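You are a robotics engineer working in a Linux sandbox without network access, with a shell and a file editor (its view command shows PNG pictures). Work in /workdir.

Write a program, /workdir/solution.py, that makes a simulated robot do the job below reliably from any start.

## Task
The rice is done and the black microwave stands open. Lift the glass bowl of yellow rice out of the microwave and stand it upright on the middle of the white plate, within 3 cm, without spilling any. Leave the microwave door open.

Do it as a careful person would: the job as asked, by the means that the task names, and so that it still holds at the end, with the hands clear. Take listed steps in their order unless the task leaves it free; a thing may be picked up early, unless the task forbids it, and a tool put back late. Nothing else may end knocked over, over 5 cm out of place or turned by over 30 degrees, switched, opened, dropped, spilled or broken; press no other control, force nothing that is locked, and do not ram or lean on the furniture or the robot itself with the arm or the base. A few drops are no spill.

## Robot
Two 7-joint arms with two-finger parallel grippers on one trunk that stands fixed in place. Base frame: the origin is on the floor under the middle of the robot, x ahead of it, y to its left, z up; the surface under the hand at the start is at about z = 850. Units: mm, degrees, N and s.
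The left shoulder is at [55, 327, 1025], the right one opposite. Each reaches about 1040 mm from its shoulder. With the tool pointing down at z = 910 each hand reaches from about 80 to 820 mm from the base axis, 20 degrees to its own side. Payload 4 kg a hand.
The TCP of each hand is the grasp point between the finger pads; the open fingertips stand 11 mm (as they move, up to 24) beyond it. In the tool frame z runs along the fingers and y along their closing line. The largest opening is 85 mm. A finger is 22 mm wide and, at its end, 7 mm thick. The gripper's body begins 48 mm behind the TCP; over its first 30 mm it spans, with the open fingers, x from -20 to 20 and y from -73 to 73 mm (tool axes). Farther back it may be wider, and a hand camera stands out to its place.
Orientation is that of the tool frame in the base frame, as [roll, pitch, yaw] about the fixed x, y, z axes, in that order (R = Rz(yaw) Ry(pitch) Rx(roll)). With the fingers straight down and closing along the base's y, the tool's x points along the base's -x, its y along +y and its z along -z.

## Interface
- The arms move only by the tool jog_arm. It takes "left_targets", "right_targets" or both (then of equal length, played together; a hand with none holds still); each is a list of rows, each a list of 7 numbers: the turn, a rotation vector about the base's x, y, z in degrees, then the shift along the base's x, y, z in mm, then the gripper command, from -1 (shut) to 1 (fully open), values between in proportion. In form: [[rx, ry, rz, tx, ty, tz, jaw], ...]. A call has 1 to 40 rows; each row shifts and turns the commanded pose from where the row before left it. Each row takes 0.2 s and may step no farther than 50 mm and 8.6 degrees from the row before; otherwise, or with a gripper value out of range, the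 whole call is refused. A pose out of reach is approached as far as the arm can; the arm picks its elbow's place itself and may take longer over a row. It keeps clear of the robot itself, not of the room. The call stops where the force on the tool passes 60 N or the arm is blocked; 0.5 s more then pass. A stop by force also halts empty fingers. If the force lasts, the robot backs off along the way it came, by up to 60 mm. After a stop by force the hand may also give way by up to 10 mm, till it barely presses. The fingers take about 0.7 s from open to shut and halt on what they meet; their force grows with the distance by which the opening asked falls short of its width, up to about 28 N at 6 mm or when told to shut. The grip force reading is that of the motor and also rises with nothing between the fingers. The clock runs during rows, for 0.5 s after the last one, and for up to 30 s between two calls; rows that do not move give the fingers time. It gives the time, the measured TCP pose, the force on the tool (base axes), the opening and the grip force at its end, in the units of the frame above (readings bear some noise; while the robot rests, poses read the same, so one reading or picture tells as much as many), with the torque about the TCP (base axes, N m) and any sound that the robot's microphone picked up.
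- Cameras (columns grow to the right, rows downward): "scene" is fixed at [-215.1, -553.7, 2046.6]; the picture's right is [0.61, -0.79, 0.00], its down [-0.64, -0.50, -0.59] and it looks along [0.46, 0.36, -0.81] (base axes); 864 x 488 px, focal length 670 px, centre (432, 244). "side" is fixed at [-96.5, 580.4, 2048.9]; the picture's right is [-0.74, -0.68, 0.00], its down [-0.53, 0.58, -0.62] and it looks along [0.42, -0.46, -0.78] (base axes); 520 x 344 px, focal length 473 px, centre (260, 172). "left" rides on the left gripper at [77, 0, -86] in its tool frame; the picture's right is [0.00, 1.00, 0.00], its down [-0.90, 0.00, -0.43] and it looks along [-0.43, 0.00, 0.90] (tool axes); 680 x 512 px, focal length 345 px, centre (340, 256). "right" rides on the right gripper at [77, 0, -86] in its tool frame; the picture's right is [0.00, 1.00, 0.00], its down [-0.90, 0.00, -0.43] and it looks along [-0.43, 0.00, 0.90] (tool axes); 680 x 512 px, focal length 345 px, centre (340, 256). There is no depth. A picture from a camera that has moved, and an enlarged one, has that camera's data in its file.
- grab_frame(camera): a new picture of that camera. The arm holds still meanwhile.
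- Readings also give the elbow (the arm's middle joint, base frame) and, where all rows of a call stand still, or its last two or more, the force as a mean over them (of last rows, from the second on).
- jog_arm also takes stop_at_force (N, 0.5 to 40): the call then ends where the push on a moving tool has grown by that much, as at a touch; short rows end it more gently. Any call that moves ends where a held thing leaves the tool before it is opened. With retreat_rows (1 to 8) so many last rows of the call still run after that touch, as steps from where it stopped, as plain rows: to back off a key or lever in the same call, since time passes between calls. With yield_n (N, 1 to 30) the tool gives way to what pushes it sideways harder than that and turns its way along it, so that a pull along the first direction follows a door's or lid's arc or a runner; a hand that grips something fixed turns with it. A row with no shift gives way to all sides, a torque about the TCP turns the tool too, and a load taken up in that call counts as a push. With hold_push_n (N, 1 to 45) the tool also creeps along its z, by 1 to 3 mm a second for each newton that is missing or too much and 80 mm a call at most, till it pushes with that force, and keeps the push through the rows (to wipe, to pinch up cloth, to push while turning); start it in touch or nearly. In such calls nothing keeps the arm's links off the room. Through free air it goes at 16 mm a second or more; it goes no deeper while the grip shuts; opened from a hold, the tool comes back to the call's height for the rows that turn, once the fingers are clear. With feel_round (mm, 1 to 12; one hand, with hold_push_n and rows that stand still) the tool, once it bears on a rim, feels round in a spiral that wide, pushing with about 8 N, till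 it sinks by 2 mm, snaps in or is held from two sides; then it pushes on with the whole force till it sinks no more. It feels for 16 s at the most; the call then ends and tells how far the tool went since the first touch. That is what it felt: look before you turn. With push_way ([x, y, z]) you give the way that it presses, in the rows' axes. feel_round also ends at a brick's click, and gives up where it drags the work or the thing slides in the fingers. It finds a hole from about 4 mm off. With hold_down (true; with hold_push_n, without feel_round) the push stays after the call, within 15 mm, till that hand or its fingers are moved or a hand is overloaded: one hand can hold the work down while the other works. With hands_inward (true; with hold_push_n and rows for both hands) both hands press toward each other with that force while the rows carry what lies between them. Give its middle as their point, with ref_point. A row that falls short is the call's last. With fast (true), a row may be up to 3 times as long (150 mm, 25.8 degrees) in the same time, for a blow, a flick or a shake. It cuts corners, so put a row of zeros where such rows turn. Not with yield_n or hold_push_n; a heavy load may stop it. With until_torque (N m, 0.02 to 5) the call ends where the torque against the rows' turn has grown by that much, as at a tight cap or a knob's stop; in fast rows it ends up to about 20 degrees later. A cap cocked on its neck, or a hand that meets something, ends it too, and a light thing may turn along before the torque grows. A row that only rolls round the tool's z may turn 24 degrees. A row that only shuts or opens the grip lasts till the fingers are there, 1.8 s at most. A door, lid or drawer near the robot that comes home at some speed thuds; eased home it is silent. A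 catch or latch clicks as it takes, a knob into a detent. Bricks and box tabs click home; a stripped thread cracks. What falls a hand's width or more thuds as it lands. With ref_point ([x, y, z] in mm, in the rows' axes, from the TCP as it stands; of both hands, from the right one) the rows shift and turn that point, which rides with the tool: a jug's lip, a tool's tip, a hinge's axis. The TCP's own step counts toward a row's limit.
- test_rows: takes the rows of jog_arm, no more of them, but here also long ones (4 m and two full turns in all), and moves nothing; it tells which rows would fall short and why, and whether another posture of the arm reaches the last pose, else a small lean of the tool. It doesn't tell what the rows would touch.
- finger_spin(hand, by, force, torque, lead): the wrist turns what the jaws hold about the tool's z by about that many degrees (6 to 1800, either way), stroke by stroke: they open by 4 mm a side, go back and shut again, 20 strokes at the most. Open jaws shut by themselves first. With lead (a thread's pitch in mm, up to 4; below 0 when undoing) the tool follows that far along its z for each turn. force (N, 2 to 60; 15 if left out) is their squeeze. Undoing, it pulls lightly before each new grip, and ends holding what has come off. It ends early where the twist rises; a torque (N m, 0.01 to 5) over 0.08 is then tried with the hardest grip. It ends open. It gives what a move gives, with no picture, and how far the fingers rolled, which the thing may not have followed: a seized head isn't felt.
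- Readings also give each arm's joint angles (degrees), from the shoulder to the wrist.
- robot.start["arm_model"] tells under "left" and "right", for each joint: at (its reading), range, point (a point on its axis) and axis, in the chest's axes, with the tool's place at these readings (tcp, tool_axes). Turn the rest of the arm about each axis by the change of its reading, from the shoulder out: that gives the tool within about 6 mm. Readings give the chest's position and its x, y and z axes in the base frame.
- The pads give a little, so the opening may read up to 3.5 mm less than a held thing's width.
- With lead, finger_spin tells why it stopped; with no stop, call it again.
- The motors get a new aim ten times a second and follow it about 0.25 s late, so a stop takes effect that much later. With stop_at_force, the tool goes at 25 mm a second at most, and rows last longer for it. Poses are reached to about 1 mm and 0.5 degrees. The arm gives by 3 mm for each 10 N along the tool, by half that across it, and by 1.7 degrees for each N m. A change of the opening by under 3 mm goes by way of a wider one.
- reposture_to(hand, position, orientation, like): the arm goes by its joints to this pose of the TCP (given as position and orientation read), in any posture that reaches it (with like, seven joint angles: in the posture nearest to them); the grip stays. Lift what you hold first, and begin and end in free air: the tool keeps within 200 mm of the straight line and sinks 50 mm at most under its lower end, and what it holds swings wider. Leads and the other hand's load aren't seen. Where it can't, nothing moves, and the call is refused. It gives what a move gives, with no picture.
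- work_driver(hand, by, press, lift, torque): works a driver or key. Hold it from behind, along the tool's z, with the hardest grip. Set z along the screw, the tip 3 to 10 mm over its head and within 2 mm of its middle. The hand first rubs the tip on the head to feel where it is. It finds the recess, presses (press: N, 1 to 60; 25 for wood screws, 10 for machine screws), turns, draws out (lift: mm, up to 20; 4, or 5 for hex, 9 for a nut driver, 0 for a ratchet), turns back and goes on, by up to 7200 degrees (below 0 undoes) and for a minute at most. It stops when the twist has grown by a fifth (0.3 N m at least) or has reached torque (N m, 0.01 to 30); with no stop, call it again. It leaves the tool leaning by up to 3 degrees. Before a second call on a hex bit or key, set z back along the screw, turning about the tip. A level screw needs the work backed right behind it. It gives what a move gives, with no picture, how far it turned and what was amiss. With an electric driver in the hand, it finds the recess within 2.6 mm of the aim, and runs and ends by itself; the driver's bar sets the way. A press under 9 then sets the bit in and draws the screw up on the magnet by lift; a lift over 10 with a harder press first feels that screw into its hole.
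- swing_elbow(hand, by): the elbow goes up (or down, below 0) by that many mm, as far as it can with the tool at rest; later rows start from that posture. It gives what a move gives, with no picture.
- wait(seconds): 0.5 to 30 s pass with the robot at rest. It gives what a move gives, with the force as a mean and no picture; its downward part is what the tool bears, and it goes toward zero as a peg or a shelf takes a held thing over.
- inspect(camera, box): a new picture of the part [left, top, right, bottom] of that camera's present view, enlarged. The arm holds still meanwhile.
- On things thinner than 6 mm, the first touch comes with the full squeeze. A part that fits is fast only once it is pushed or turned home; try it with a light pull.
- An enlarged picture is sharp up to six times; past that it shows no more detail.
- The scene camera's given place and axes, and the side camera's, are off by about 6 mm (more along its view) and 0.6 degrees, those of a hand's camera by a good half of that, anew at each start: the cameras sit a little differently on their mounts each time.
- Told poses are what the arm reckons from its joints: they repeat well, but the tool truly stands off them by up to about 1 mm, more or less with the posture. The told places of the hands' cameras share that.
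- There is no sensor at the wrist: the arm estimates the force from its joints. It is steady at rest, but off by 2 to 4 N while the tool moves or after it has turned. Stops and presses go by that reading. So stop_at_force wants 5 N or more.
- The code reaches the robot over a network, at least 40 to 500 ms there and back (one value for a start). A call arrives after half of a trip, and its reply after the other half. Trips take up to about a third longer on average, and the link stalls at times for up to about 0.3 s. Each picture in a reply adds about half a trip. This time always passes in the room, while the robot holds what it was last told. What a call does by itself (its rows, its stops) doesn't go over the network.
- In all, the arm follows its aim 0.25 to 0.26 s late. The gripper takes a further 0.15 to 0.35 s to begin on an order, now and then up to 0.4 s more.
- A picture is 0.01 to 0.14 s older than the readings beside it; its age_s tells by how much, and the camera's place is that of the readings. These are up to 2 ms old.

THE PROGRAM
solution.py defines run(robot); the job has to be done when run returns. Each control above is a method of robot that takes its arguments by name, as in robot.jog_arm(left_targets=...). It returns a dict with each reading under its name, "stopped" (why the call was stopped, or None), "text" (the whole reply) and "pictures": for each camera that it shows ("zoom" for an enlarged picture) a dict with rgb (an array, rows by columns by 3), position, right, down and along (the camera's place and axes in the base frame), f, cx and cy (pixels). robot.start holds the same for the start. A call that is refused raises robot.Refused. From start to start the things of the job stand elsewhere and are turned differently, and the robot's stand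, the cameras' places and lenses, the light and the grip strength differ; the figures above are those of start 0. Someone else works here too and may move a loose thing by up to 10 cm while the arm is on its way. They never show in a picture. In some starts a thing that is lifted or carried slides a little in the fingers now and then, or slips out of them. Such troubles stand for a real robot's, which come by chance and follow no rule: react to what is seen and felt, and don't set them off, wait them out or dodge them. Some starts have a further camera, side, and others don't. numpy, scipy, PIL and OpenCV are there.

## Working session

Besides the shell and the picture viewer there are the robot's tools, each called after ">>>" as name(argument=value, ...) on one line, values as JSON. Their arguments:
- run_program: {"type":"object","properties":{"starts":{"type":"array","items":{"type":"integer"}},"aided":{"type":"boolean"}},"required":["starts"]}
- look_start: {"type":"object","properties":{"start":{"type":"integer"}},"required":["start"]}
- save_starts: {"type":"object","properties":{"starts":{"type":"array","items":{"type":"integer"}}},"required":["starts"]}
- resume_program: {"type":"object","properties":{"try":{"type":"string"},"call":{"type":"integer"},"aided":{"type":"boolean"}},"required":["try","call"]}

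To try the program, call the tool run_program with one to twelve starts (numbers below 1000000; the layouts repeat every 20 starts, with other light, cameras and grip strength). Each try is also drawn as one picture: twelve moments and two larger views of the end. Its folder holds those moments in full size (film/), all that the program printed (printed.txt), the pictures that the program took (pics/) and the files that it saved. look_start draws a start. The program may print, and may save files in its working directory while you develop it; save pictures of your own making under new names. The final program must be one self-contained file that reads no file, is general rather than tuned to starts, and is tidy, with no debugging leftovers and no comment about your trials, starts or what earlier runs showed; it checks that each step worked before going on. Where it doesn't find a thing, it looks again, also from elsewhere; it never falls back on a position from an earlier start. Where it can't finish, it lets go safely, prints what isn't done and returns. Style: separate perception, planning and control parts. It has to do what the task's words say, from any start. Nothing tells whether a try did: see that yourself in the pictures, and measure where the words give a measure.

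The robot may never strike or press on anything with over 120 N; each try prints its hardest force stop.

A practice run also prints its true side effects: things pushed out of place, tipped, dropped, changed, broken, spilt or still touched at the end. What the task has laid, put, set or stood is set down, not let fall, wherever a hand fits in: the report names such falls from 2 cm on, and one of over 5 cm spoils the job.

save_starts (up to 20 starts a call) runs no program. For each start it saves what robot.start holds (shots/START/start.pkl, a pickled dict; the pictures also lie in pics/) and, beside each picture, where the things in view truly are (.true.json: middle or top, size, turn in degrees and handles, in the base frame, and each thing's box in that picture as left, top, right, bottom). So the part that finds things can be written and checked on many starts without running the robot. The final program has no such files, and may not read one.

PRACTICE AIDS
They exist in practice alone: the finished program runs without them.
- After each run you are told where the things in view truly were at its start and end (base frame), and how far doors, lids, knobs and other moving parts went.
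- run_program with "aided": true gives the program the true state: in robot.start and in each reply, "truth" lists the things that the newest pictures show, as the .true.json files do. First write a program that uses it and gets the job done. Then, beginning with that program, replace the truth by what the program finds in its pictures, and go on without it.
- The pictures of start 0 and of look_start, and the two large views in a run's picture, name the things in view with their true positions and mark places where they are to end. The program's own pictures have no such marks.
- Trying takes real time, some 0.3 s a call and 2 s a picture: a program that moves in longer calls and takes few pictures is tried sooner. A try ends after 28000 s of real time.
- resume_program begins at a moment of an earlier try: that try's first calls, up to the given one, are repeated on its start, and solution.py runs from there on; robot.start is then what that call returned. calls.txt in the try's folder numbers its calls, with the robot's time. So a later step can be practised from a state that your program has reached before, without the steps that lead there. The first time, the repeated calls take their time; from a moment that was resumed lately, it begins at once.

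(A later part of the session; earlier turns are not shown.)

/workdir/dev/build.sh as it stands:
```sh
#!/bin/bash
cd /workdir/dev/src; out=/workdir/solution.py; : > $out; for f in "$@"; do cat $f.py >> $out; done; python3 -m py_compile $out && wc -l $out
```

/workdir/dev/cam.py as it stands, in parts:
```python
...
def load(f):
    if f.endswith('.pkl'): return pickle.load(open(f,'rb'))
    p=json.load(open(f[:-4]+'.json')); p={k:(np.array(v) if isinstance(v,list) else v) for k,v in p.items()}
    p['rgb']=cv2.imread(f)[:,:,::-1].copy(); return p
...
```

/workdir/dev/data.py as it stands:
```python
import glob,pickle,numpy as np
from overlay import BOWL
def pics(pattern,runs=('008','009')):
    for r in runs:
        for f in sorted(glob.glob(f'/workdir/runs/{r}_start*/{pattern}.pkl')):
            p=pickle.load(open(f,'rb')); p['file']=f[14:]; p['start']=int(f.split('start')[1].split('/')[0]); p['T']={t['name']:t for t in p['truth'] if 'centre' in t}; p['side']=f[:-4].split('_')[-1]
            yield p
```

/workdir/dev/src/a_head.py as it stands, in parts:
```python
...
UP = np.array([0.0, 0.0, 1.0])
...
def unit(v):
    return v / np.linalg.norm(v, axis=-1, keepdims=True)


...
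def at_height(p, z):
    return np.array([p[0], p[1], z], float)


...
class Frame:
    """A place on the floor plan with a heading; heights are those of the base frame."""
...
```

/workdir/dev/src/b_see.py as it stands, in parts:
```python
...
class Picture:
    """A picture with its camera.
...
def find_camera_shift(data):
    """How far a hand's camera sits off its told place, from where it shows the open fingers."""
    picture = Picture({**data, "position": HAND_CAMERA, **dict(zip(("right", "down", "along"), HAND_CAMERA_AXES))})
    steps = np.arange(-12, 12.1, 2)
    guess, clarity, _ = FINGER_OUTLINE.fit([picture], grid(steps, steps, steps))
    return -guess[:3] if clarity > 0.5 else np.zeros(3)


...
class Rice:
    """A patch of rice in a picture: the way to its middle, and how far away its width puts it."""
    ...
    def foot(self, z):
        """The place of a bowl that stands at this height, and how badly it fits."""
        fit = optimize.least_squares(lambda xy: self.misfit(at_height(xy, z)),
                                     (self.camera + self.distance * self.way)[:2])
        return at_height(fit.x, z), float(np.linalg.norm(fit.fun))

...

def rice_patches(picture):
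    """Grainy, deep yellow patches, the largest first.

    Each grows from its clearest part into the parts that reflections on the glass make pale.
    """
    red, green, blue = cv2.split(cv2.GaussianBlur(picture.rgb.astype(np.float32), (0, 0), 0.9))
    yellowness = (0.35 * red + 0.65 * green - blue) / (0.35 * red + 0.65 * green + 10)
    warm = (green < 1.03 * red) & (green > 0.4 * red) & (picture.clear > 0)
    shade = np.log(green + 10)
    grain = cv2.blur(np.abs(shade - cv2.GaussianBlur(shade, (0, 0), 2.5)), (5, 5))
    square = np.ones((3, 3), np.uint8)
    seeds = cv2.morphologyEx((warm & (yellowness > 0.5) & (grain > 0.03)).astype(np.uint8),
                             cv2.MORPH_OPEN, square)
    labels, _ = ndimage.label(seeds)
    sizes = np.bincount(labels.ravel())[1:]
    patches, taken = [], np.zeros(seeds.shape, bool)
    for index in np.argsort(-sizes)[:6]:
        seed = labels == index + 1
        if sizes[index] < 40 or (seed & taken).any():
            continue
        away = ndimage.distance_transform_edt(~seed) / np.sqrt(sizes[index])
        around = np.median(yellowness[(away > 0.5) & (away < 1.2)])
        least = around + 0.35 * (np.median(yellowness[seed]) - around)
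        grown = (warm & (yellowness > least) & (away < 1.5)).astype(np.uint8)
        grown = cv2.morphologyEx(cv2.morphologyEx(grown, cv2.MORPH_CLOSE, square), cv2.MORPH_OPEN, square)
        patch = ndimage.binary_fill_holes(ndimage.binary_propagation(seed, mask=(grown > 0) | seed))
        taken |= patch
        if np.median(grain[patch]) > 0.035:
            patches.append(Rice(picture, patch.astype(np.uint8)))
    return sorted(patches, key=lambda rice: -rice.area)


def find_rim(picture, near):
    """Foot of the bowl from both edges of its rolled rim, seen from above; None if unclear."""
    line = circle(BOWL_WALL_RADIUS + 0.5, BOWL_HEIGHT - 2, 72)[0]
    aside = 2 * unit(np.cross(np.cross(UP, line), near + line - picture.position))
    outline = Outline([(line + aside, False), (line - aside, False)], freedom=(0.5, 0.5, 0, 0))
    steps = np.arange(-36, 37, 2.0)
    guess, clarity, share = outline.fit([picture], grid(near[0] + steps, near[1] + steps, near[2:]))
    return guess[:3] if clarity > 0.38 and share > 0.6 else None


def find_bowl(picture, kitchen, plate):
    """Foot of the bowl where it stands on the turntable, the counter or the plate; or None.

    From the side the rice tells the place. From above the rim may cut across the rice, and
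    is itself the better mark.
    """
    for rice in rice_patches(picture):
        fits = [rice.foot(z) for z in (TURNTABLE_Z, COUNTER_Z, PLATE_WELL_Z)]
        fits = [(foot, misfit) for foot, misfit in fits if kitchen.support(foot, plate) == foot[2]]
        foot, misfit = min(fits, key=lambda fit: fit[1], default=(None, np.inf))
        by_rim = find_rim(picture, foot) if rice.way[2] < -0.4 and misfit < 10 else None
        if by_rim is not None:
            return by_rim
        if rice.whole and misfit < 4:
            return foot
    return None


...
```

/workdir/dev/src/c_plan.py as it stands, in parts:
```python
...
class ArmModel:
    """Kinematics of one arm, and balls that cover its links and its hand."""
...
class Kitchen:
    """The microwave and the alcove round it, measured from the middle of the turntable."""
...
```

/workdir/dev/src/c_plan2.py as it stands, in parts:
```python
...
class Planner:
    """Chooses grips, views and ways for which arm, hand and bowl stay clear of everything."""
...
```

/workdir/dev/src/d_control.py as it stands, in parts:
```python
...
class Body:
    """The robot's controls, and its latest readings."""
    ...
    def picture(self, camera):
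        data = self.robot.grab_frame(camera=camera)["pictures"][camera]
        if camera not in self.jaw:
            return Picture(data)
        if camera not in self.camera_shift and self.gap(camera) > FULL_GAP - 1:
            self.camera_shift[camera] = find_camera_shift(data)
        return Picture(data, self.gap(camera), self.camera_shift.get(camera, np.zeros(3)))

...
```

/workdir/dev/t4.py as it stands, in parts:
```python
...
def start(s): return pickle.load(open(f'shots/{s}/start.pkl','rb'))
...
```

```bash
cd /workdir; python3 - <<'E'
p='dev/src/b_see.py'; s=open(p).read()
old=s[s.index("        taken |= patch\n"):s.index("def find_rim(")]
new='''        taken |= patch
        if np.median(grain[patch]) > 0.035:
            patches.append(patch)
    return sorted((Rice(picture, patch) for patch in joined(patches)), key=lambda rice: -rice.area)


def joined(patches):
    """Makes one of patches that only a narrow band, such as the bowl's rim, keeps apart."""
    patches = sorted(patches, key=np.count_nonzero)
    while patches:
        heap = patches.pop()
        near = ndimage.distance_transform_edt(~heap) < 0.45 * np.sqrt(heap.sum())
        parts = [patch for patch in patches if (patch & near).any()]
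        patches = [patch for patch in patches if not (patch & near).any()]
        heap = np.any([heap, *parts], axis=0).astype(np.uint8)
        yield cv2.fillConvexPoly(heap, cv2.convexHull(cv2.findNonZero(heap)), 1) if parts else heap


'''
s=s.replace(old,new); open(p,'w').write(s)
E
cat > dev/t19.py <<'E'
import sys,pickle,glob,numpy as np,cv2
exec(''.join(open(f'dev/src/{n}.py').read() for n in 'a_head b_see c_plan c_plan2'.split()))
SETS=(('010_start15',(788.5,193),(560,-372,856),range(12,47),(575,167)),('010_start1',(691,294),(295,-320,856),range(12,21),(457.5,190)),('011_start15',(789,193),(560,-372,856),range(19,47),(512,-208)))
for run,fr,pl,rng,t in SETS:
  K=Kitchen(Frame(*fr)); t=np.r_[t,850.]
  for n in rng:
    g=glob.glob(f'runs/{run}/{n}_pic_left.pkl')
    if not g: continue
    d=pickle.load(open(g[0],'rb')); p=Picture(d,d['reading']['left_finger_gap'],d['shift'])
    w=unit(at_height(t-p.position,0)); l=np.cross(UP,w); e=lambda f: None if f is None else (round(float((f-t)@w)),round(float((f-t)@l)))
    r=rice_patches(p)[0]; f,m=r.foot(850)
    print(n,e(f),round(m,1),e(find_bowl(p,K,np.array(pl))),end=' | ')
  print()
E
python3 dev/t19.py
```

```text
12 (5, 6) 0.8 (5, 6) | 13 (15, 1) 4.0 (2, 0) | 14 (-5, -3) 0.7 (3, -2) | 16 (2, 0) 1.4 (-3, -1) | 17 (8, 0) 2.9 (2, -1) | 18 (19, -11) 4.8 (2, -1) | 20 (8, 0) 2.3 (1, -1) | 21 (11, 5) 3.4 (-4, 0) | 22 (-3, 2) 1.0 (2, -2) | 24 (7, 4) 2.5 (-4, 0) | 25 (8, 4) 3.1 (-2, -1) | 26 (-4, 2) 0.9 (2, -2) | 28 (8, 4) 2.6 (1, 0) | 29 (9, 4) 2.8 (1, -1) | 30 (-4, 2) 0.9 (1, 0) | 32 (8, 4) 3.3 (2, -1) | 33 (8, 4) 2.7 (-3, -1) | 34 (-4, 2) 0.8 (2, -1) | 36 (9, 4) 2.9 (-4, 0) | 37 (8, 4) 2.7 (1, -1) | 38 (-4, 2) 0.9 (2, -2) | 40 (8, 4) 3.0 (2, -1) | 41 (9, 4) 2.8 (1, 0) | 42 (-3, 2) 0.9 (1, 0) | 44 (8, 4) 2.6 (2, -1) | 45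 (10, 4) 3.0 (2, -1) | 46 (-4, 2) 0.9 (2, 0) | 
13 (4, -2) 0.5 (4, -2) | 14 (12, -2) 0.4 (1, 0) | 15 (6, -2) 0.7 (1, 0) | 17 (8, -2) 0.7 (2, 0) | 18 (10, -3) 0.1 (1, 0) | 19 (5, -1) 0.4 (1, 0) | 20 (3, -1) 0.4 (0, 1) | 
19 (2, -2) 0.1 (-3, -2) | 20 (5, -1) 0.9 (-1, 0) | 21 (3, -2) 0.3 (3, -2) | 22 (17, 3) 3.1 (-1, 0) | 24 (5, -1) 0.9 (-1, -2) | 25 (5, -1) 0.9 (0, 0) | 26 (2, -2) 0.3 (2, -2) | 27 (17, 3) 2.9 (40, -17) | 29 (4, -1) 0.7 (-1, -2) | 30 (5, -1) 0.8 (0, 0) | 31 (29, 6) 4.3 None | 33 (5, -1) 0.8 (-1, -2) | 34 (5, -1) 0.8 (-1, -2) | 35 (2, -1) 0.2 (2, -1) | 36 (17, 3) 3.2 (40, -17) | 38 (5, -1) 0.9 (-1, 0) | 39 (5, -1) 1.0 (-1, 0) | 40 (3, -2) 0.4 (3, -2) | 41 (17, 3) 3.1 (38, -16) | 43 (5, -1) 0.8 (-1, -2) | 44 (5, -1) 0.8 (-1, 0) | 45 (2, -1) 0.3 (2, -1) | 46 (9, 1) 1.8 (39, -20) | 
```

```bash
cd /workdir; R=runs/011_start15; python3 dev/t13.py $R/{22,31,46}_pic_left.pkl runs/010_start15/{13,18,41}_pic_left.pkl
```

```text
runs/011_start15/22_pic_left.pkl [(14539, [522.0, -222.0, 850.0], 3.1)]
runs/011_start15/31_pic_left.pkl [(6127, [532.0, -230.0, 850.0], 4.3)]
runs/011_start15/46_pic_left.pkl [(15579, [517.0, -216.0, 850.0], 1.8)]
runs/010_start15/13_pic_left.pkl [(4714, [590.0, 162.0, 850.0], 4.0)]
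runs/010_start15/18_pic_left.pkl [(6121, [589.0, 150.0, 850.0], 4.8)]
runs/010_start15/41_pic_left.pkl [(5524, [584.0, 171.0, 850.0], 2.8)]
```

View /tmp/m.png

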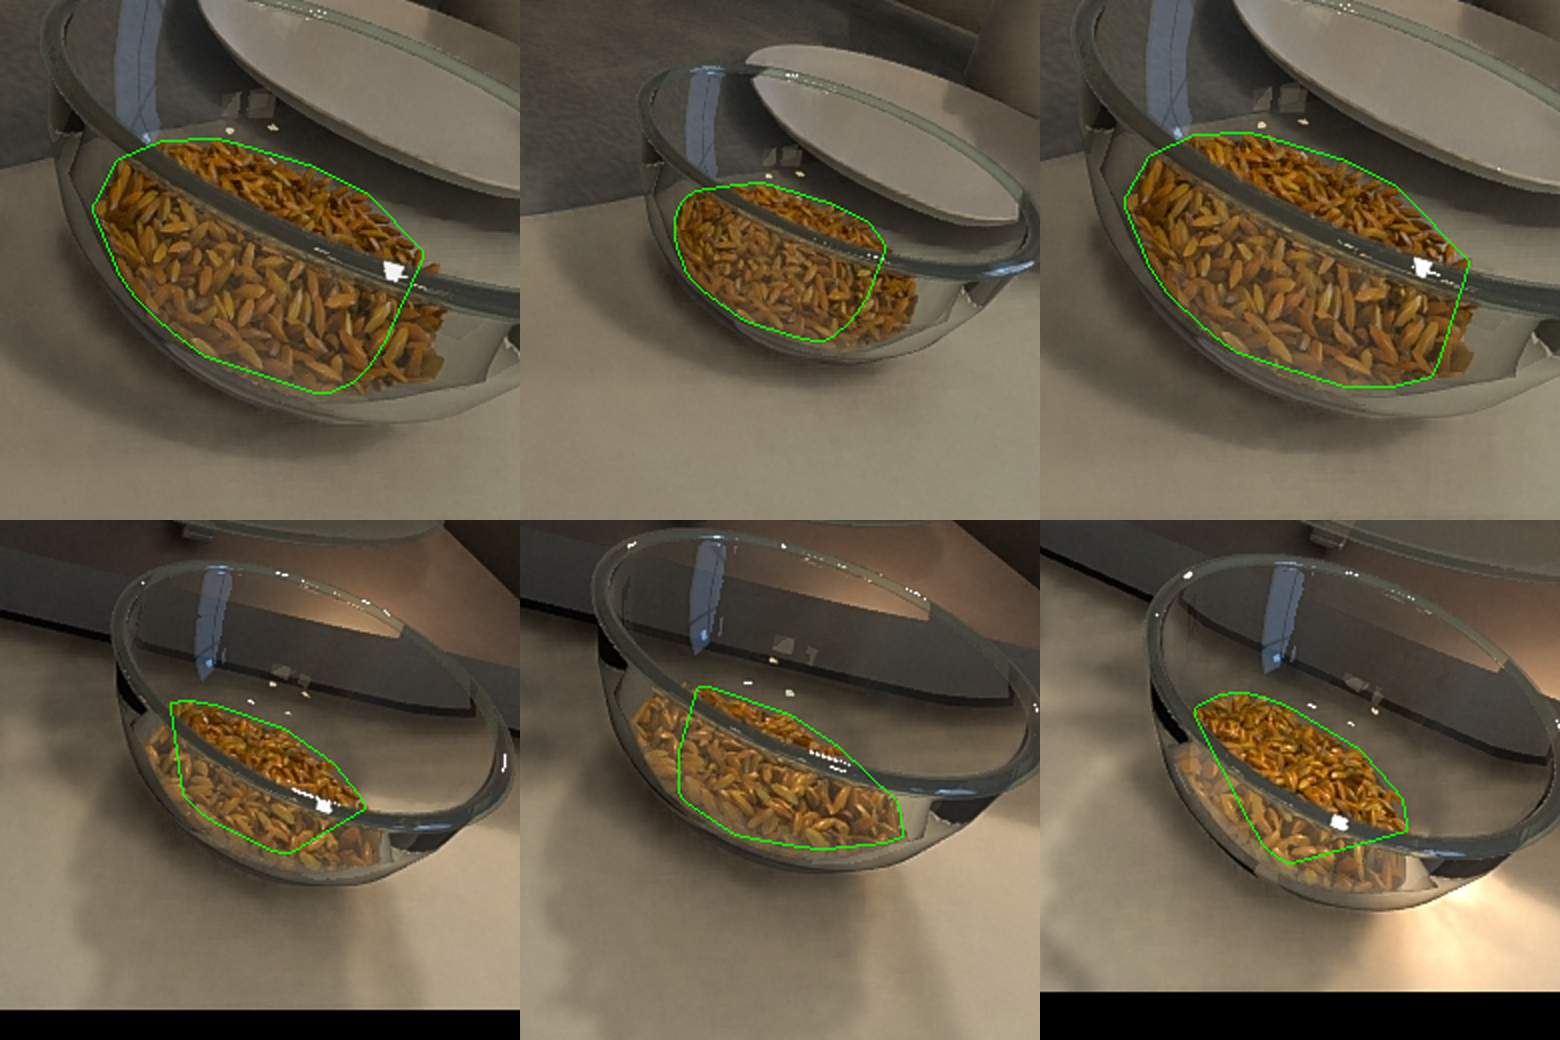

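```bash
cd /workdir; python3 - <<'E'
p='dev/src/b_see.py'; s=open(p).read()
a=s.index("def rice_patches("); b=s.index("def find_rim(")
new='''def rice_patches(picture):
    """Grainy, deep yellow patches, the largest first."""
    red, green, blue = cv2.split(cv2.GaussianBlur(picture.rgb.astype(np.float32), (0, 0), 0.9))
    yellowness = (0.35 * red + 0.65 * green - blue) / (0.35 * red + 0.65 * green + 10)
    warm = (green < 1.03 * red) & (green > 0.4 * red) & (picture.clear > 0)
    shade = np.log(green + 10)
    grain = cv2.blur(np.abs(shade - cv2.GaussianBlur(shade, (0, 0), 2.5)), (5, 5))
    labels, _ = ndimage.label(ndimage.binary_opening(warm & (yellowness > 0.5) & (grain > 0.03), SQUARE))
    sizes = np.bincount(labels.ravel())[1:]
    patches, taken = [], np.zeros(labels.shape, bool)
    for index in np.argsort(-sizes)[:6]:
        patch = labels == index + 1
        if sizes[index] < 40 or (patch & taken).any():
            continue
        for _ in range(ROUNDS):
            patch = grown(patch, np.where(warm, yellowness, 0) if 0 else yellowness, warm)
        taken |= patch
        if np.median(grain[patch]) > 0.035:
            patches.append(Rice(picture, patch.astype(np.uint8)))
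    return sorted(patches, key=lambda rice: -rice.area)


SQUARE = np.ones((3, 3), bool)
ROUNDS, BAND, PART = 3, 0.2, 0.35


def grown(patch, yellowness, warm):
    """A patch with the paler rice round it, also where the bowl's rim runs between them."""
    away = cv2.distanceTransform(np.uint8(~patch), cv2.DIST_L2, 5) / np.sqrt(patch.sum())
    around = np.median(yellowness[(away > 0.5) & (away < 1.2)])
    least = around + PART * (np.median(yellowness[patch]) - around)
    yellow = warm & (yellowness > least) & (away < 1.5)
    labels, _ = ndimage.label(ndimage.binary_opening(ndimage.binary_closing(yellow, SQUARE), SQUARE) | patch)
    sizes = np.bincount(labels.ravel())
    near = [label for label in np.unique(labels[away < BAND]) if label and sizes[label] > 0.1 * patch.sum()]
    parts = np.isin(labels, near)
    if len(near) == 1:
        return ndimage.binary_fill_holes(parts)
    parts = np.uint8(parts)
    return cv2.fillConvexPoly(parts, cv2.convexHull(cv2.findNonZero(parts)), 1) > 0


'''
s=s[:a]+new+s[b:]; open(p,'w').write(s)
E
cat > dev/t20.py <<'E'
import sys,pickle,glob,numpy as np,cv2,time
sys.path.insert(0,'dev')
exec(''.join(open(f'dev/src/{n}.py').read() for n in 'a_head b_see c_plan c_plan2'.split()))
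from data import pics
import os
if not os.path.exists('/tmp/cases.pkl'):
    C=[]; shift={}
    for d in pics('*_ready_*'):
        if d['side']!='scene': shift[d['start'],d['side']]=find_camera_shift(d)
    keep=lambda d:{k:d[k] for k in('position','right','down','along','f','cx','cy','rgb')}
    for pat in ('*_look_left','*_app0_left','*_app1_left','*_entry_left','*_lift_left','*_carry_left','*_over_right','*_away_left','*_away_right'):
        for d in list(pics(pat))[::3 if 'carry' in pat else 1]:
            if 'glass rice bowl' not in d['T']: continue
            t=np.array(d['T']['glass rice bowl']['centre'])-28.5*UP
            C.append((pat,d['file'],keep(d),d['reading'][d['side']+'_finger_gap'],shift[d['start'],d['side']],t))
    for run,rng,t in (('010_start15',range(12,27),(575,167)),('010_start1',range(12,21),(457.5,190)),('011_start15',range(19,47),(512,-208))):
        for n in rng:
            for g in glob.glob(f'runs/{run}/{n}_pic_left.pkl'):
                d=pickle.load(open(g,'rb')); C.append((run,g,keep(d),d['reading']['left_finger_gap'],d['shift'],np.r_[t,850.]))
    pickle.dump(C,open('/tmp/cases.pkl','wb'))
C=pickle.load(open('/tmp/cases.pkl','rb'))
def ev(rim=False):
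    G={}
    for pat,f,d,gap,sh,t in C:
        p=Picture(d,gap,sh); w=unit(at_height(t-p.position,0)); l=np.cross(UP,w)
        rs=[r for r in rice_patches(p) if np.linalg.norm(r.way-unit(t+11*UP-p.position))<0.2]
        if not rs: G.setdefault(pat,[]).append((np.nan,)*3); continue
        g,m=rs[0].foot(t[2])
        if rim and rs[0].way[2]<-0.34:
            g2=find_rim(p,g); g=g if g2 is None else g2
        G.setdefault(pat,[]).append(((g-t)@w,(g-t)@l,m))
    for k,E in G.items():
        E=np.array(E); print(f'{k:14s}',len(E),'miss',np.isnan(E[:,0]).sum(),'mean',np.nanmean(E,0).round(1),'sd',np.nanstd(E,0).round(1)[:2],'max',np.nanmax(np.abs(E),0).round(1))
if __name__=='__main__':
    for a in sys.argv[1:]:
        ROUNDS,BAND,PART,rim=eval(a); print(a); t0=time.time(); ev(rim); print('s/pic',round((time.time()-t0)/len(C),2))
E
python3 dev/t20.py 1,0.001,0.35,0 3,0.2,0.35,0
```

```text
1,0.001,0.35,0
*_look_left    10 miss 0 mean [ 6.3 -1.6  0.3] sd [7.9 1.6] max [17.2  3.9  0.8]
*_app0_left    14 miss 0 mean [-2.4 -1.3  0.4] sd [7.  0.8] max [19.2  2.5  0.8]
*_app1_left    14 miss 0 mean [-0.4 -1.1  0.3] sd [2.6 0.7] max [7.2 2.4 0.6]
*_entry_left   14 miss 0 mean [-0.9 -1.3  0.2] sd [1.  0.8] max [2.6 2.3 0.5]
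*_lift_left    14 miss 0 mean [-1.3 -1.6  0.2] sd [1.1 0.9] max [3.7 2.7 0.5]
*_carry_left   17 miss 0 mean [ 0.3 -1.7  0.2] sd [2.5 1.3] max [8.6 3.8 0.6]
*_over_right   13 miss 0 mean [ 2.1 -0.5  0.3] sd [4.5 1.4] max [9.8 2.6 0.9]
*_away_left    13 miss 0 mean [ 2.  -1.2  0.2] sd [1. 1.] max [4.5 2.7 0.4]
*_away_right   13 miss 0 mean [ 0.3 -0.7  0.2] sd [3.5 1.6] max [6.2 3.5 0.4]
010_start15    12 miss 0 mean [9.3 0.8 2.1] sd [11.2  4.7] max [24.5 12.4  6.3]
010_start1     7 miss 0 mean [ 7.7 -1.8  1.3] sd [9.  0.8] max [21.1  3.   2.1]
011_start15    23 miss 0 mean [15.1 -0.3  1.8] sd [11.2  3.5] max [40.8 12.   9.7]
s/pic 0.05
3,0.2,0.35,0
*_look_left    10 miss 0 mean [ 3.  -1.8  0.4] sd [10.1  1.4] max [23.4  3.9  1.2]
*_app0_left    14 miss 0 mean [-5.7 -1.3  0.4] sd [7.8 0.8] max [27.4  2.4  0.8]
*_app1_left    14 miss 0 mean [-2.1 -1.2  0.3] sd [2.2 0.7] max [8.6 2.3 0.6]
*_entry_left   14 miss 0 mean [-1.2 -1.3  0.2] sd [0.9 0.7] max [3.1 2.3 0.5]
*_lift_left    14 miss 0 mean [-1.5 -1.6  0.2] sd [1.  0.9] max [3.7 2.6 0.4]
*_carry_left   17 miss 0 mean [-1.1 -1.9  0.3] sd [1.5 1.1] max [3.8 3.7 1.5]
*_over_right   13 miss 0 mean [ 1.5 -0.5  0.3] sd [4.5 1.4] max [9.8 2.6 0.9]
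*_away_left    13 miss 0 mean [ 1.4 -1.2  0.3] sd [1.2 1. ] max [4.5 2.7 0.4]
*_away_right   13 miss 0 mean [ 0.3 -0.7  0.2] sd [3.5 1.6] max [6.2 3.5 0.4]
010_start15    12 miss 0 mean [-8.3 -0.5  1.2] sd [10.7  3.1] max [33.6  6.4  2.9]
010_start1     7 miss 0 mean [-6.6 -5.5  1.4] sd [8.4 3.4] max [17.3 11.5  3.7]
011_start15    23 miss 0 mean [ 2.3 -1.6  0.5] sd [1.2 0.4] max [3.8 2.4 0.8]
s/pic 0.08
```

```bash
cd /workdir; python3 - <<'E'
p='dev/src/b_see.py'; s=open(p).read()
s=s.replace("grown(patch, np.where(warm, yellowness, 0) if 0 else yellowness, warm)","grown(patch, yellowness, warm & (grain > GRAIN))")
s=s.replace("ROUNDS, BAND, PART = 3, 0.2, 0.35","ROUNDS, BAND, PART, GRAIN, REACH = 3, 0.2, 0.35, 0.0, 20")
s=s.replace("steps = np.arange(-36, 37, 2.0)","steps = np.arange(-REACH, REACH + 1, 2.0)")
open(p,'w').write(s)
E
sed -i 's/ROUNDS,BAND,PART,rim=eval/ROUNDS,BAND,PART,GRAIN,rim=eval/' dev/t20.py; python3 dev/t20.py 3,0.2,0.35,0.015,0 3,0.2,0.35,0.022,0 2,0.2,0.42,0.015,0 3,0.2,0.45,0.0,0 | grep -v -e over_right -e away_ -e look_
```

```text
3,0.2,0.35,0.015,0
*_app0_left    14 miss 0 mean [-5.7 -1.3  0.4] sd [7.8 0.9] max [27.4  2.4  0.8]
*_app1_left    14 miss 0 mean [-2.1 -1.2  0.3] sd [2.2 0.7] max [8.6 2.3 0.6]
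*_entry_left   14 miss 0 mean [-1.2 -1.3  0.2] sd [0.9 0.7] max [3.1 2.3 0.5]
*_lift_left    14 miss 0 mean [-1.5 -1.6  0.2] sd [1.  0.9] max [3.7 2.6 0.5]
*_carry_left   17 miss 0 mean [-0.9 -1.9  0.2] sd [1.4 1. ] max [3.8 3.7 0.6]
010_start15    12 miss 0 mean [-7.  -0.3  1.2] sd [7.9 2.8] max [24.1  6.4  2.2]
010_start1     7 miss 0 mean [-6.6 -4.7  1.8] sd [8.5 2.5] max [17.4  8.6  3.7]
011_start15    23 miss 0 mean [ 2.3 -1.6  0.5] sd [1.2 0.3] max [3.8 2.4 0.8]
s/pic 0.08
3,0.2,0.35,0.022,0
*_app0_left    14 miss 0 mean [-5.5 -1.3  0.4] sd [7.9 0.8] max [27.4  2.4  0.8]
*_app1_left    14 miss 0 mean [-2.  -1.1  0.3] sd [2.2 0.7] max [8.6 2.3 0.6]
*_entry_left   14 miss 0 mean [-1.1 -1.3  0.3] sd [0.9 0.7] max [3.1 2.3 0.5]
*_lift_left    14 miss 0 mean [-1.4 -1.6  0.3] sd [1.1 0.9] max [3.7 2.6 0.6]
*_carry_left   17 miss 0 mean [-0.8 -1.9  0.2] sd [1.4 1. ] max [3.8 3.7 0.6]
010_start15    12 miss 0 mean [-6.5 -0.2  1.2] sd [7.3 2.8] max [22.   6.4  2.3]
010_start1     7 miss 0 mean [-6.4 -4.7  1.8] sd [8.3 2.4] max [16.7  8.6  3.8]
011_start15    23 miss 0 mean [ 2.3 -1.6  0.5] sd [1.2 0.3] max [3.8 2.4 0.8]
s/pic 0.08
2,0.2,0.42,0.015,0
*_app0_left    14 miss 0 mean [-2.4 -1.4  0.4] sd [6.9 0.9] max [19.2  2.5  0.8]
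*_app1_left    14 miss 0 mean [-0.2 -1.2  0.3] sd [2.6 0.7] max [7.2 2.4 0.6]
*_entry_left   14 miss 0 mean [-0.7 -1.3  0.2] sd [1.  0.8] max [2.6 2.3 0.6]
*_lift_left    14 miss 0 mean [-1.2 -1.6  0.3] sd [1.1 0.9] max [3.7 2.7 0.5]
*_carry_left   17 miss 0 mean [-0.5 -2.   0.2] sd [1.4 1. ] max [4.2 3.8 0.6]
010_start15    12 miss 0 mean [-0.2  1.3  1.6] sd [6.1 2.5] max [13.6  6.5  4.3]
010_start1     7 miss 0 mean [ 6.  -1.9  0.6] sd [3.4 0.8] max [14.   3.   1.7]
011_start15    23 miss 0 mean [ 2.8 -1.6  0.5] sd [1.3 0.4] max [4.3 2.4 0.9]
s/pic 0.06
3,0.2,0.45,0.0,0
*_app0_left    14 miss 0 mean [-1.4 -1.3  0.4] sd [7.  0.9] max [19.1  2.6  0.8]
*_app1_left    14 miss 0 mean [ 0.4 -1.1  0.4] sd [2.3 0.7] max [5.8 2.2 0.6]
*_entry_left   14 miss 0 mean [-0.7 -1.3  0.2] sd [1.  0.8] max [2.5 2.3 0.6]
*_lift_left    14 miss 0 mean [-1.1 -1.6  0.3] sd [1.1 0.9] max [3.4 2.7 0.5]
*_carry_left   17 miss 0 mean [-0.2 -2.   0.2] sd [1.8 1.1] max [4.4 3.8 0.6]
010_start15    12 miss 0 mean [-2.2  0.8  1.2] sd [4.4 2.6] max [8.6 6.5 2.5]
010_start1     7 miss 0 mean [ 4.1 -2.   0.5] sd [3.6 0.6] max [6.6 2.7 0.7]
011_start15    23 miss 0 mean [ 3.  -1.6  0.6] sd [1.3 0.4] max [4.9 2.4 0.9]
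s/pic 0.09
```

```bash
cd /workdir; sed -i 's/guess\[:3\] if clarity > 0.38/guess[:3] if clarity > 0.33/; s/GRAIN, REACH = 3, 0.2, 0.35, 0.0, 20/GRAIN, REACH = 3, 0.2, 0.45, 0.015, 14/' dev/src/b_see.py; python3 dev/t20.py 3,0.2,0.45,0.015,1 3,0.2,0.5,0.015,0 4,0.2,0.47,0.015,0| grep -v -e lift -e carry
```

```text
3,0.2,0.45,0.015,1
*_look_left    10 miss 0 mean [ 8.  -1.5  0.2] sd [8.8 1.4] max [21.9  3.7  0.7]
*_app0_left    14 miss 0 mean [-1.4 -1.3  0.4] sd [7.  0.9] max [19.1  2.6  0.8]
*_app1_left    14 miss 0 mean [ 0.4 -1.1  0.4] sd [2.3 0.7] max [5.8 2.2 0.6]
*_entry_left   14 miss 0 mean [-0.7 -1.3  0.3] sd [1.1 0.8] max [2.5 2.3 0.6]
*_over_right   13 miss 0 mean [ 0.8 -0.2  0.4] sd [1.6 1.3] max [3.4 2.9 0.9]
*_away_left    13 miss 0 mean [-0.7  0.6  0.2] sd [2.5 1.3] max [5.5 3.  0.5]
*_away_right   13 miss 0 mean [ 1.  -0.5  0.4] sd [1.7 1.4] max [4.8 2.4 0.8]
010_start15    12 miss 0 mean [ 0.8 -0.8  1.2] sd [2.9 0.8] max [6.6 2.2 2.5]
010_start1     7 miss 0 mean [0.9 0.2 0.5] sd [0.6 0.2] max [1.5 0.6 0.7]
011_start15    23 miss 0 mean [-1.  -0.8  0.6] sd [0.6 0.7] max [3.2 1.9 0.9]
s/pic 0.11
3,0.2,0.5,0.015,0
*_look_left    10 miss 0 mean [11.  -1.6  0.3] sd [9.4 1.6] max [26.6  4.   0.7]
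*_app0_left    14 miss 0 mean [ 1.6 -1.2  0.4] sd [8.5 0.9] max [20.3  2.4  0.8]
*_app1_left    14 miss 0 mean [ 1.1 -1.1  0.4] sd [2.4 0.7] max [6.6 2.2 0.7]
*_entry_left   14 miss 0 mean [-0.4 -1.3  0.3] sd [1.1 0.8] max [2.2 2.3 0.6]
*_over_right   13 miss 0 mean [ 2.6 -0.5  0.4] sd [4.7 1.5] max [10.7  2.7  0.9]
*_away_left    13 miss 0 mean [ 3.1 -1.2  0.2] sd [1.3 1. ] max [5.9 2.7 0.7]
*_away_right   13 miss 0 mean [ 0.8 -0.7  0.5] sd [3.6 1.7] max [7.4 3.2 0.9]
010_start15    12 miss 0 mean [-0.1  0.9  1.3] sd [6.9 2.7] max [13.5  6.4  3.1]
010_start1     7 miss 0 mean [ 7.5 -1.9  0.6] sd [3.6 0.7] max [15.4  2.8  0.9]
011_start15    23 miss 0 mean [ 3.4 -1.6  0.6] sd [1.4 0.4] max [5.2 2.5 1. ]
s/pic 0.09
4,0.2,0.47,0.015,0
*_look_left    10 miss 0 mean [ 8.2 -1.5  0.2] sd [8.8 1.4] max [21.9  3.6  0.7]
*_app0_left    14 miss 0 mean [-0.9 -1.3  0.4] sd [7.5 0.8] max [18.3  2.6  0.8]
*_app1_left    14 miss 0 mean [ 0.7 -1.1  0.4] sd [2.4 0.7] max [6.2 2.2 0.6]
*_entry_left   14 miss 0 mean [-0.5 -1.3  0.3] sd [1.1 0.8] max [2.5 2.3 0.6]
*_over_right   13 miss 0 mean [ 2.5 -0.5  0.4] sd [4.7 1.4] max [10.7  2.7  0.9]
*_away_left    13 miss 0 mean [ 2.5 -1.2  0.2] sd [1.1 1. ] max [5.2 2.7 0.6]
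*_away_right   13 miss 0 mean [ 0.8 -0.7  0.5] sd [3.6 1.7] max [7.4 3.2 0.8]
010_start15    12 miss 0 mean [-1.9  0.8  1.3] sd [4.3 2.7] max [8.1 6.5 2.6]
010_start1     7 miss 0 mean [ 5.4 -1.7  0.4] sd [1.2 0.6] max [6.6 2.7 0.6]
011_start15    23 miss 0 mean [ 3.3 -1.6  0.6] sd [1.4 0.4] max [5.2 2.4 1. ]
s/pic 0.11
```

```bash
cd /workdir; python3 - <<'E'
p='dev/src/b_see.py'; s=open(p).read()
s=s.replace('''SQUARE = np.ones((3, 3), bool)
ROUNDS, BAND, PART, GRAIN, REACH = 3, 0.2, 0.45, 0.015, 14


''','')
s=s.replace("range(ROUNDS)","range(4)").replace("grain > GRAIN","grain > 0.015").replace("PART *","0.46 *").replace("away < BAND","away < 0.2").replace("np.arange(-REACH, REACH + 1, 2.0)","np.arange(-14, 15, 2.0)").replace("rice.way[2] < -0.4 and misfit < 10","rice.way[2] < -0.34 and misfit < 6")
s=s.replace("def rice_patches(","SQUARE = np.ones((3, 3), bool)\n\n\ndef rice_patches(")
open(p,'w').write(s)
E
cat > dev/src/x_resume.py <<'E'

import pickle as _pk0
_S=_pk0.load(open('/workdir/shots/15/start.pkl','rb'))
def _init0(self,robot):
    self.body=Body(robot); self.body.reading=robot.wait(seconds=0.5)
    self.models={s:ArmModel(_S,s) for s in('left','right')}
    self.kitchen=Kitchen(Frame(788.5,193,0)); self.planner=Planner(self.models,self.kitchen); self.plate=np.array([560.6,-372.5,856]); self.pick=self.grip=None; self.firm_gap=self.sag=0.0
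    self.body.camera_shift['left']=np.array([-1.1,2.5,2.2])
Job.__init__=_init0
Job.get_ready=Job.survey_microwave=lambda self:None
_sp=Job.search_plate; _first=[1]
def _sp2(self):
    if _first: _first.pop(); return
    _sp(self)
Job.search_plate=_sp2
E
ls shots/15; dev/build.sh a_head b_see c_plan c_plan2 d_control e_job x_resume x_log
```

```text
pics
start.pkl
1186 /workdir/solution.py
```

>>> resume_program(try="010_start15", call=33)

```text
start 15: the program ran to its end; ended at 165 s after 55 calls; force stops 0; side effects: none; picture: runs/013_start15/film.png
truly, at the start (base frame, mm): glass rice bowl middle [789.0, 193.0, 937.0], turned -90.0 degrees; side plate top [561.0, -372.0, 857.0], turned -92.0 degrees; microwave low power button middle [595.0, -41.0, 1043.0], slid to -0.0 (shut 0.0, open 1.0); microwave medium power button middle [595.0, -69.0, 1043.0], slid to -0.0 (shut 0.0, open 1.0); microwave high power button middle [595.0, -97.0, 1043.0], slid to -0.0 (shut 0.0, open 1.0); microwave 1 min button middle [595.0, -48.0, 994.0], slid to -0.0 (shut 0.0, open 1.0); microwave 10 s button middle [595.0, -90.0, 994.0], slid to -0.0 (shut 0.0, open 1.0); microwave stop button middle [595.0, -48.0, 961.0], slid to -0.0 (shut 0.0, open 1.0); microwave door middle [413.0, 418.0, 997.0], turned to 95.0 degrees (shut 0.0, open 100.0); microwave start button middle [595.0, -90.0, 961.0], slid to -0.0 (shut 0.0, open 1.0)
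truly, at the end (base frame, mm): glass rice bowl middle [570.0, -376.0, 885.0], turned -61.0 degrees; side plate top [561.0, -373.0, 857.0], turned -92.0 degrees; side plate middle [561.0, -373.0, 861.0], turned -92.0 degrees; microwave high power button middle [595.0, -97.0, 1043.0], slid to -0.0 (shut 0.0, open 1.0); microwave 10 s button middle [595.0, -90.0, 994.0], slid to -0.0 (shut 0.0, open 1.0); microwave start button middle [595.0, -90.0, 961.0], slid to -0.0 (shut 0.0, open 1.0); mug middle [599.0, -588.0, 899.0], turned -90.0 degrees; microwave medium power button middle [595.0, -69.0, 1043.0], slid to -0.0 (shut 0.0, open 1.0); microwave 1 min button middle [595.0, -48.0, 994.0], slid to -0.0 (shut 0.0, open 1.0); microwave stop button middle [595.0, -48.0, 961.0], slid to -0.0 (shut 0.0, open 1.0); microwave low power button middle [595.0, -41.0, 1043.0], slid to -0.0 (shut 0.0, open 1.0); counter mat middle [775.0, -445.0, 851.0], its own corners [[575.0, -144.0, 851.0], [577.0, -739.0, 851.0], [979.0, -742.0, 851.0], [977.0, -146.0, 851.0]], 100% lying open
truly, parts that move: microwave low power button slides from 0 (shut) to 1 (open) mm: -0 at the start, -0 to -0 on the way, -0 at the end; microwave medium power button slides from 0 (shut) to 1 (open) mm: -0 at the start, -0 to -0 on the way, -0 at the end; microwave high power button slides from 0 (shut) to 1 (open) mm: -0 at the start, -0 to -0 on the way, -0 at the end; microwave 1 min button slides from 0 (shut) to 1 (open) mm: -0 at the start, -0 to -0 on the way, -0 at the end; microwave 10 s button slides from 0 (shut) to 1 (open) mm: -0 at the start, -0 to -0 on the way, -0 at the end; microwave stop button slides from 0 (shut) to 1 (open) mm: -0 at the start, -0 to -0 on the way, -0 at the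 end; microwave door turns from 0 (shut) to 100 (open) degrees: 95 at the start, 95 to 95 on the way, 95 at the end; microwave start button slides from 0 (shut) to 1 (open) mm: -0 at the start, -0 to -0 on the way, -0 at the end
Done: the bowl stands on the plate, 8 mm from its middle.
```

```bash
cd /workdir; cut -c1-130 runs/013_start15/log.txt | grep -v "watch_plate -> True"; dev/build.sh a_head b_see c_plan c_plan2 d_control e_job x_log; cat > dev/sum.sh <<'E'
#!/bin/bash
# compact log of runs
for d in "$@"; do echo "== $d $(cat $d/printed.txt | tail -1 | cut -c1-140)"; grep -v -e "watch_plate -> True" -e "holds_firmly -> True sag 0.0" -e get_ready -e survey -e search_plate -e centre_over -e "stop_at_force': 6" $d/log.txt | sed 's/see_bowl -> /b/; s/holds_firmly -> /hf /; s/\.0\]/]/g; s/stopped in row/row/' | cut -c1-125 | tr '\n' ';' | cut -c1-2500; echo; done
E
chmod +x dev/sum.sh
```

```text
77.3 #0 get_ready -> None
77.3 #0 survey_microwave -> None [788.5, 193.0, 0.0] 0.0 ['[-1.1, 2.5, 2.2]']
77.3 #0 search_plate -> None [560.6, -372.5, 856.0]
79.0 #2 see_bowl -> [567.9, 165.7, 850.0]
85.7 #3 see_bowl -> [572.6, 166.9, 850.0]
88.0 #4 see_bowl -> [577.5, 164.6, 850.0]
92.6 #5 see_bowl -> [576.2, 165.6, 850.0]
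96.9 #5 move -> False left {'step': 8, 'step_turn': 2, 'stop_at_force': 10} [589.9, 225.0, 939.0] stopped in row 6 (left hand): th
98.9 #5 pick_up -> False
98.9 #7 see_bowl -> [573.0, 167.0, 850.0]
103.4 #8 see_bowl -> [576.7, 165.0, 850.0]
106.5 #9 see_bowl -> [577.3, 165.8, 850.0]
110.8 #10 see_bowl -> [576.2, 165.4, 850.0]
118.9 #10 pick_up -> True foot [576.2, 165.4, 850.0] h-10 dip45 side1 sw0 gap 7.2
120.5 #11 holds_firmly -> True sag 2.8 gap 6.8/7.2
126.2 #13 holds_firmly -> True sag 0.2 gap 6.1/7.2
130.3 #15 holds_firmly -> True sag 0.0 gap 6.1/7.2
134.5 #17 holds_firmly -> True sag 2.3 gap 6.1/7.2
138.5 #19 holds_firmly -> True sag 1.5 gap 6.1/7.2
142.7 #21 holds_firmly -> True sag 1.4 gap 6.1/7.2
145.8 #23 holds_firmly -> True sag 0.7 gap 6.1/7.2
149.1 #25 centre_over_plate -> None
152.8 #25 move -> False left {'stop_at_force': 6} [555.8, -314.2, 920.3] stopped in row 6 (left hand): the force on the tool chang
154.7 #25 move -> False left {'stop_at_force': 6} [556.2, -314.0, 920.0] stopped in row 5 (left hand): the force on the tool chang
156.3 #25 move -> False left {'stop_at_force': 6} [556.1, -314.4, 920.2] stopped in row 3 (left hand): the force on the tool chang
163.4 #25 let_go -> [549.8, -372.5, 856.0]
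163.4 #27 see_bowl -> [568.1, -376.9, 856.0]
1171 /workdir/solution.py
```

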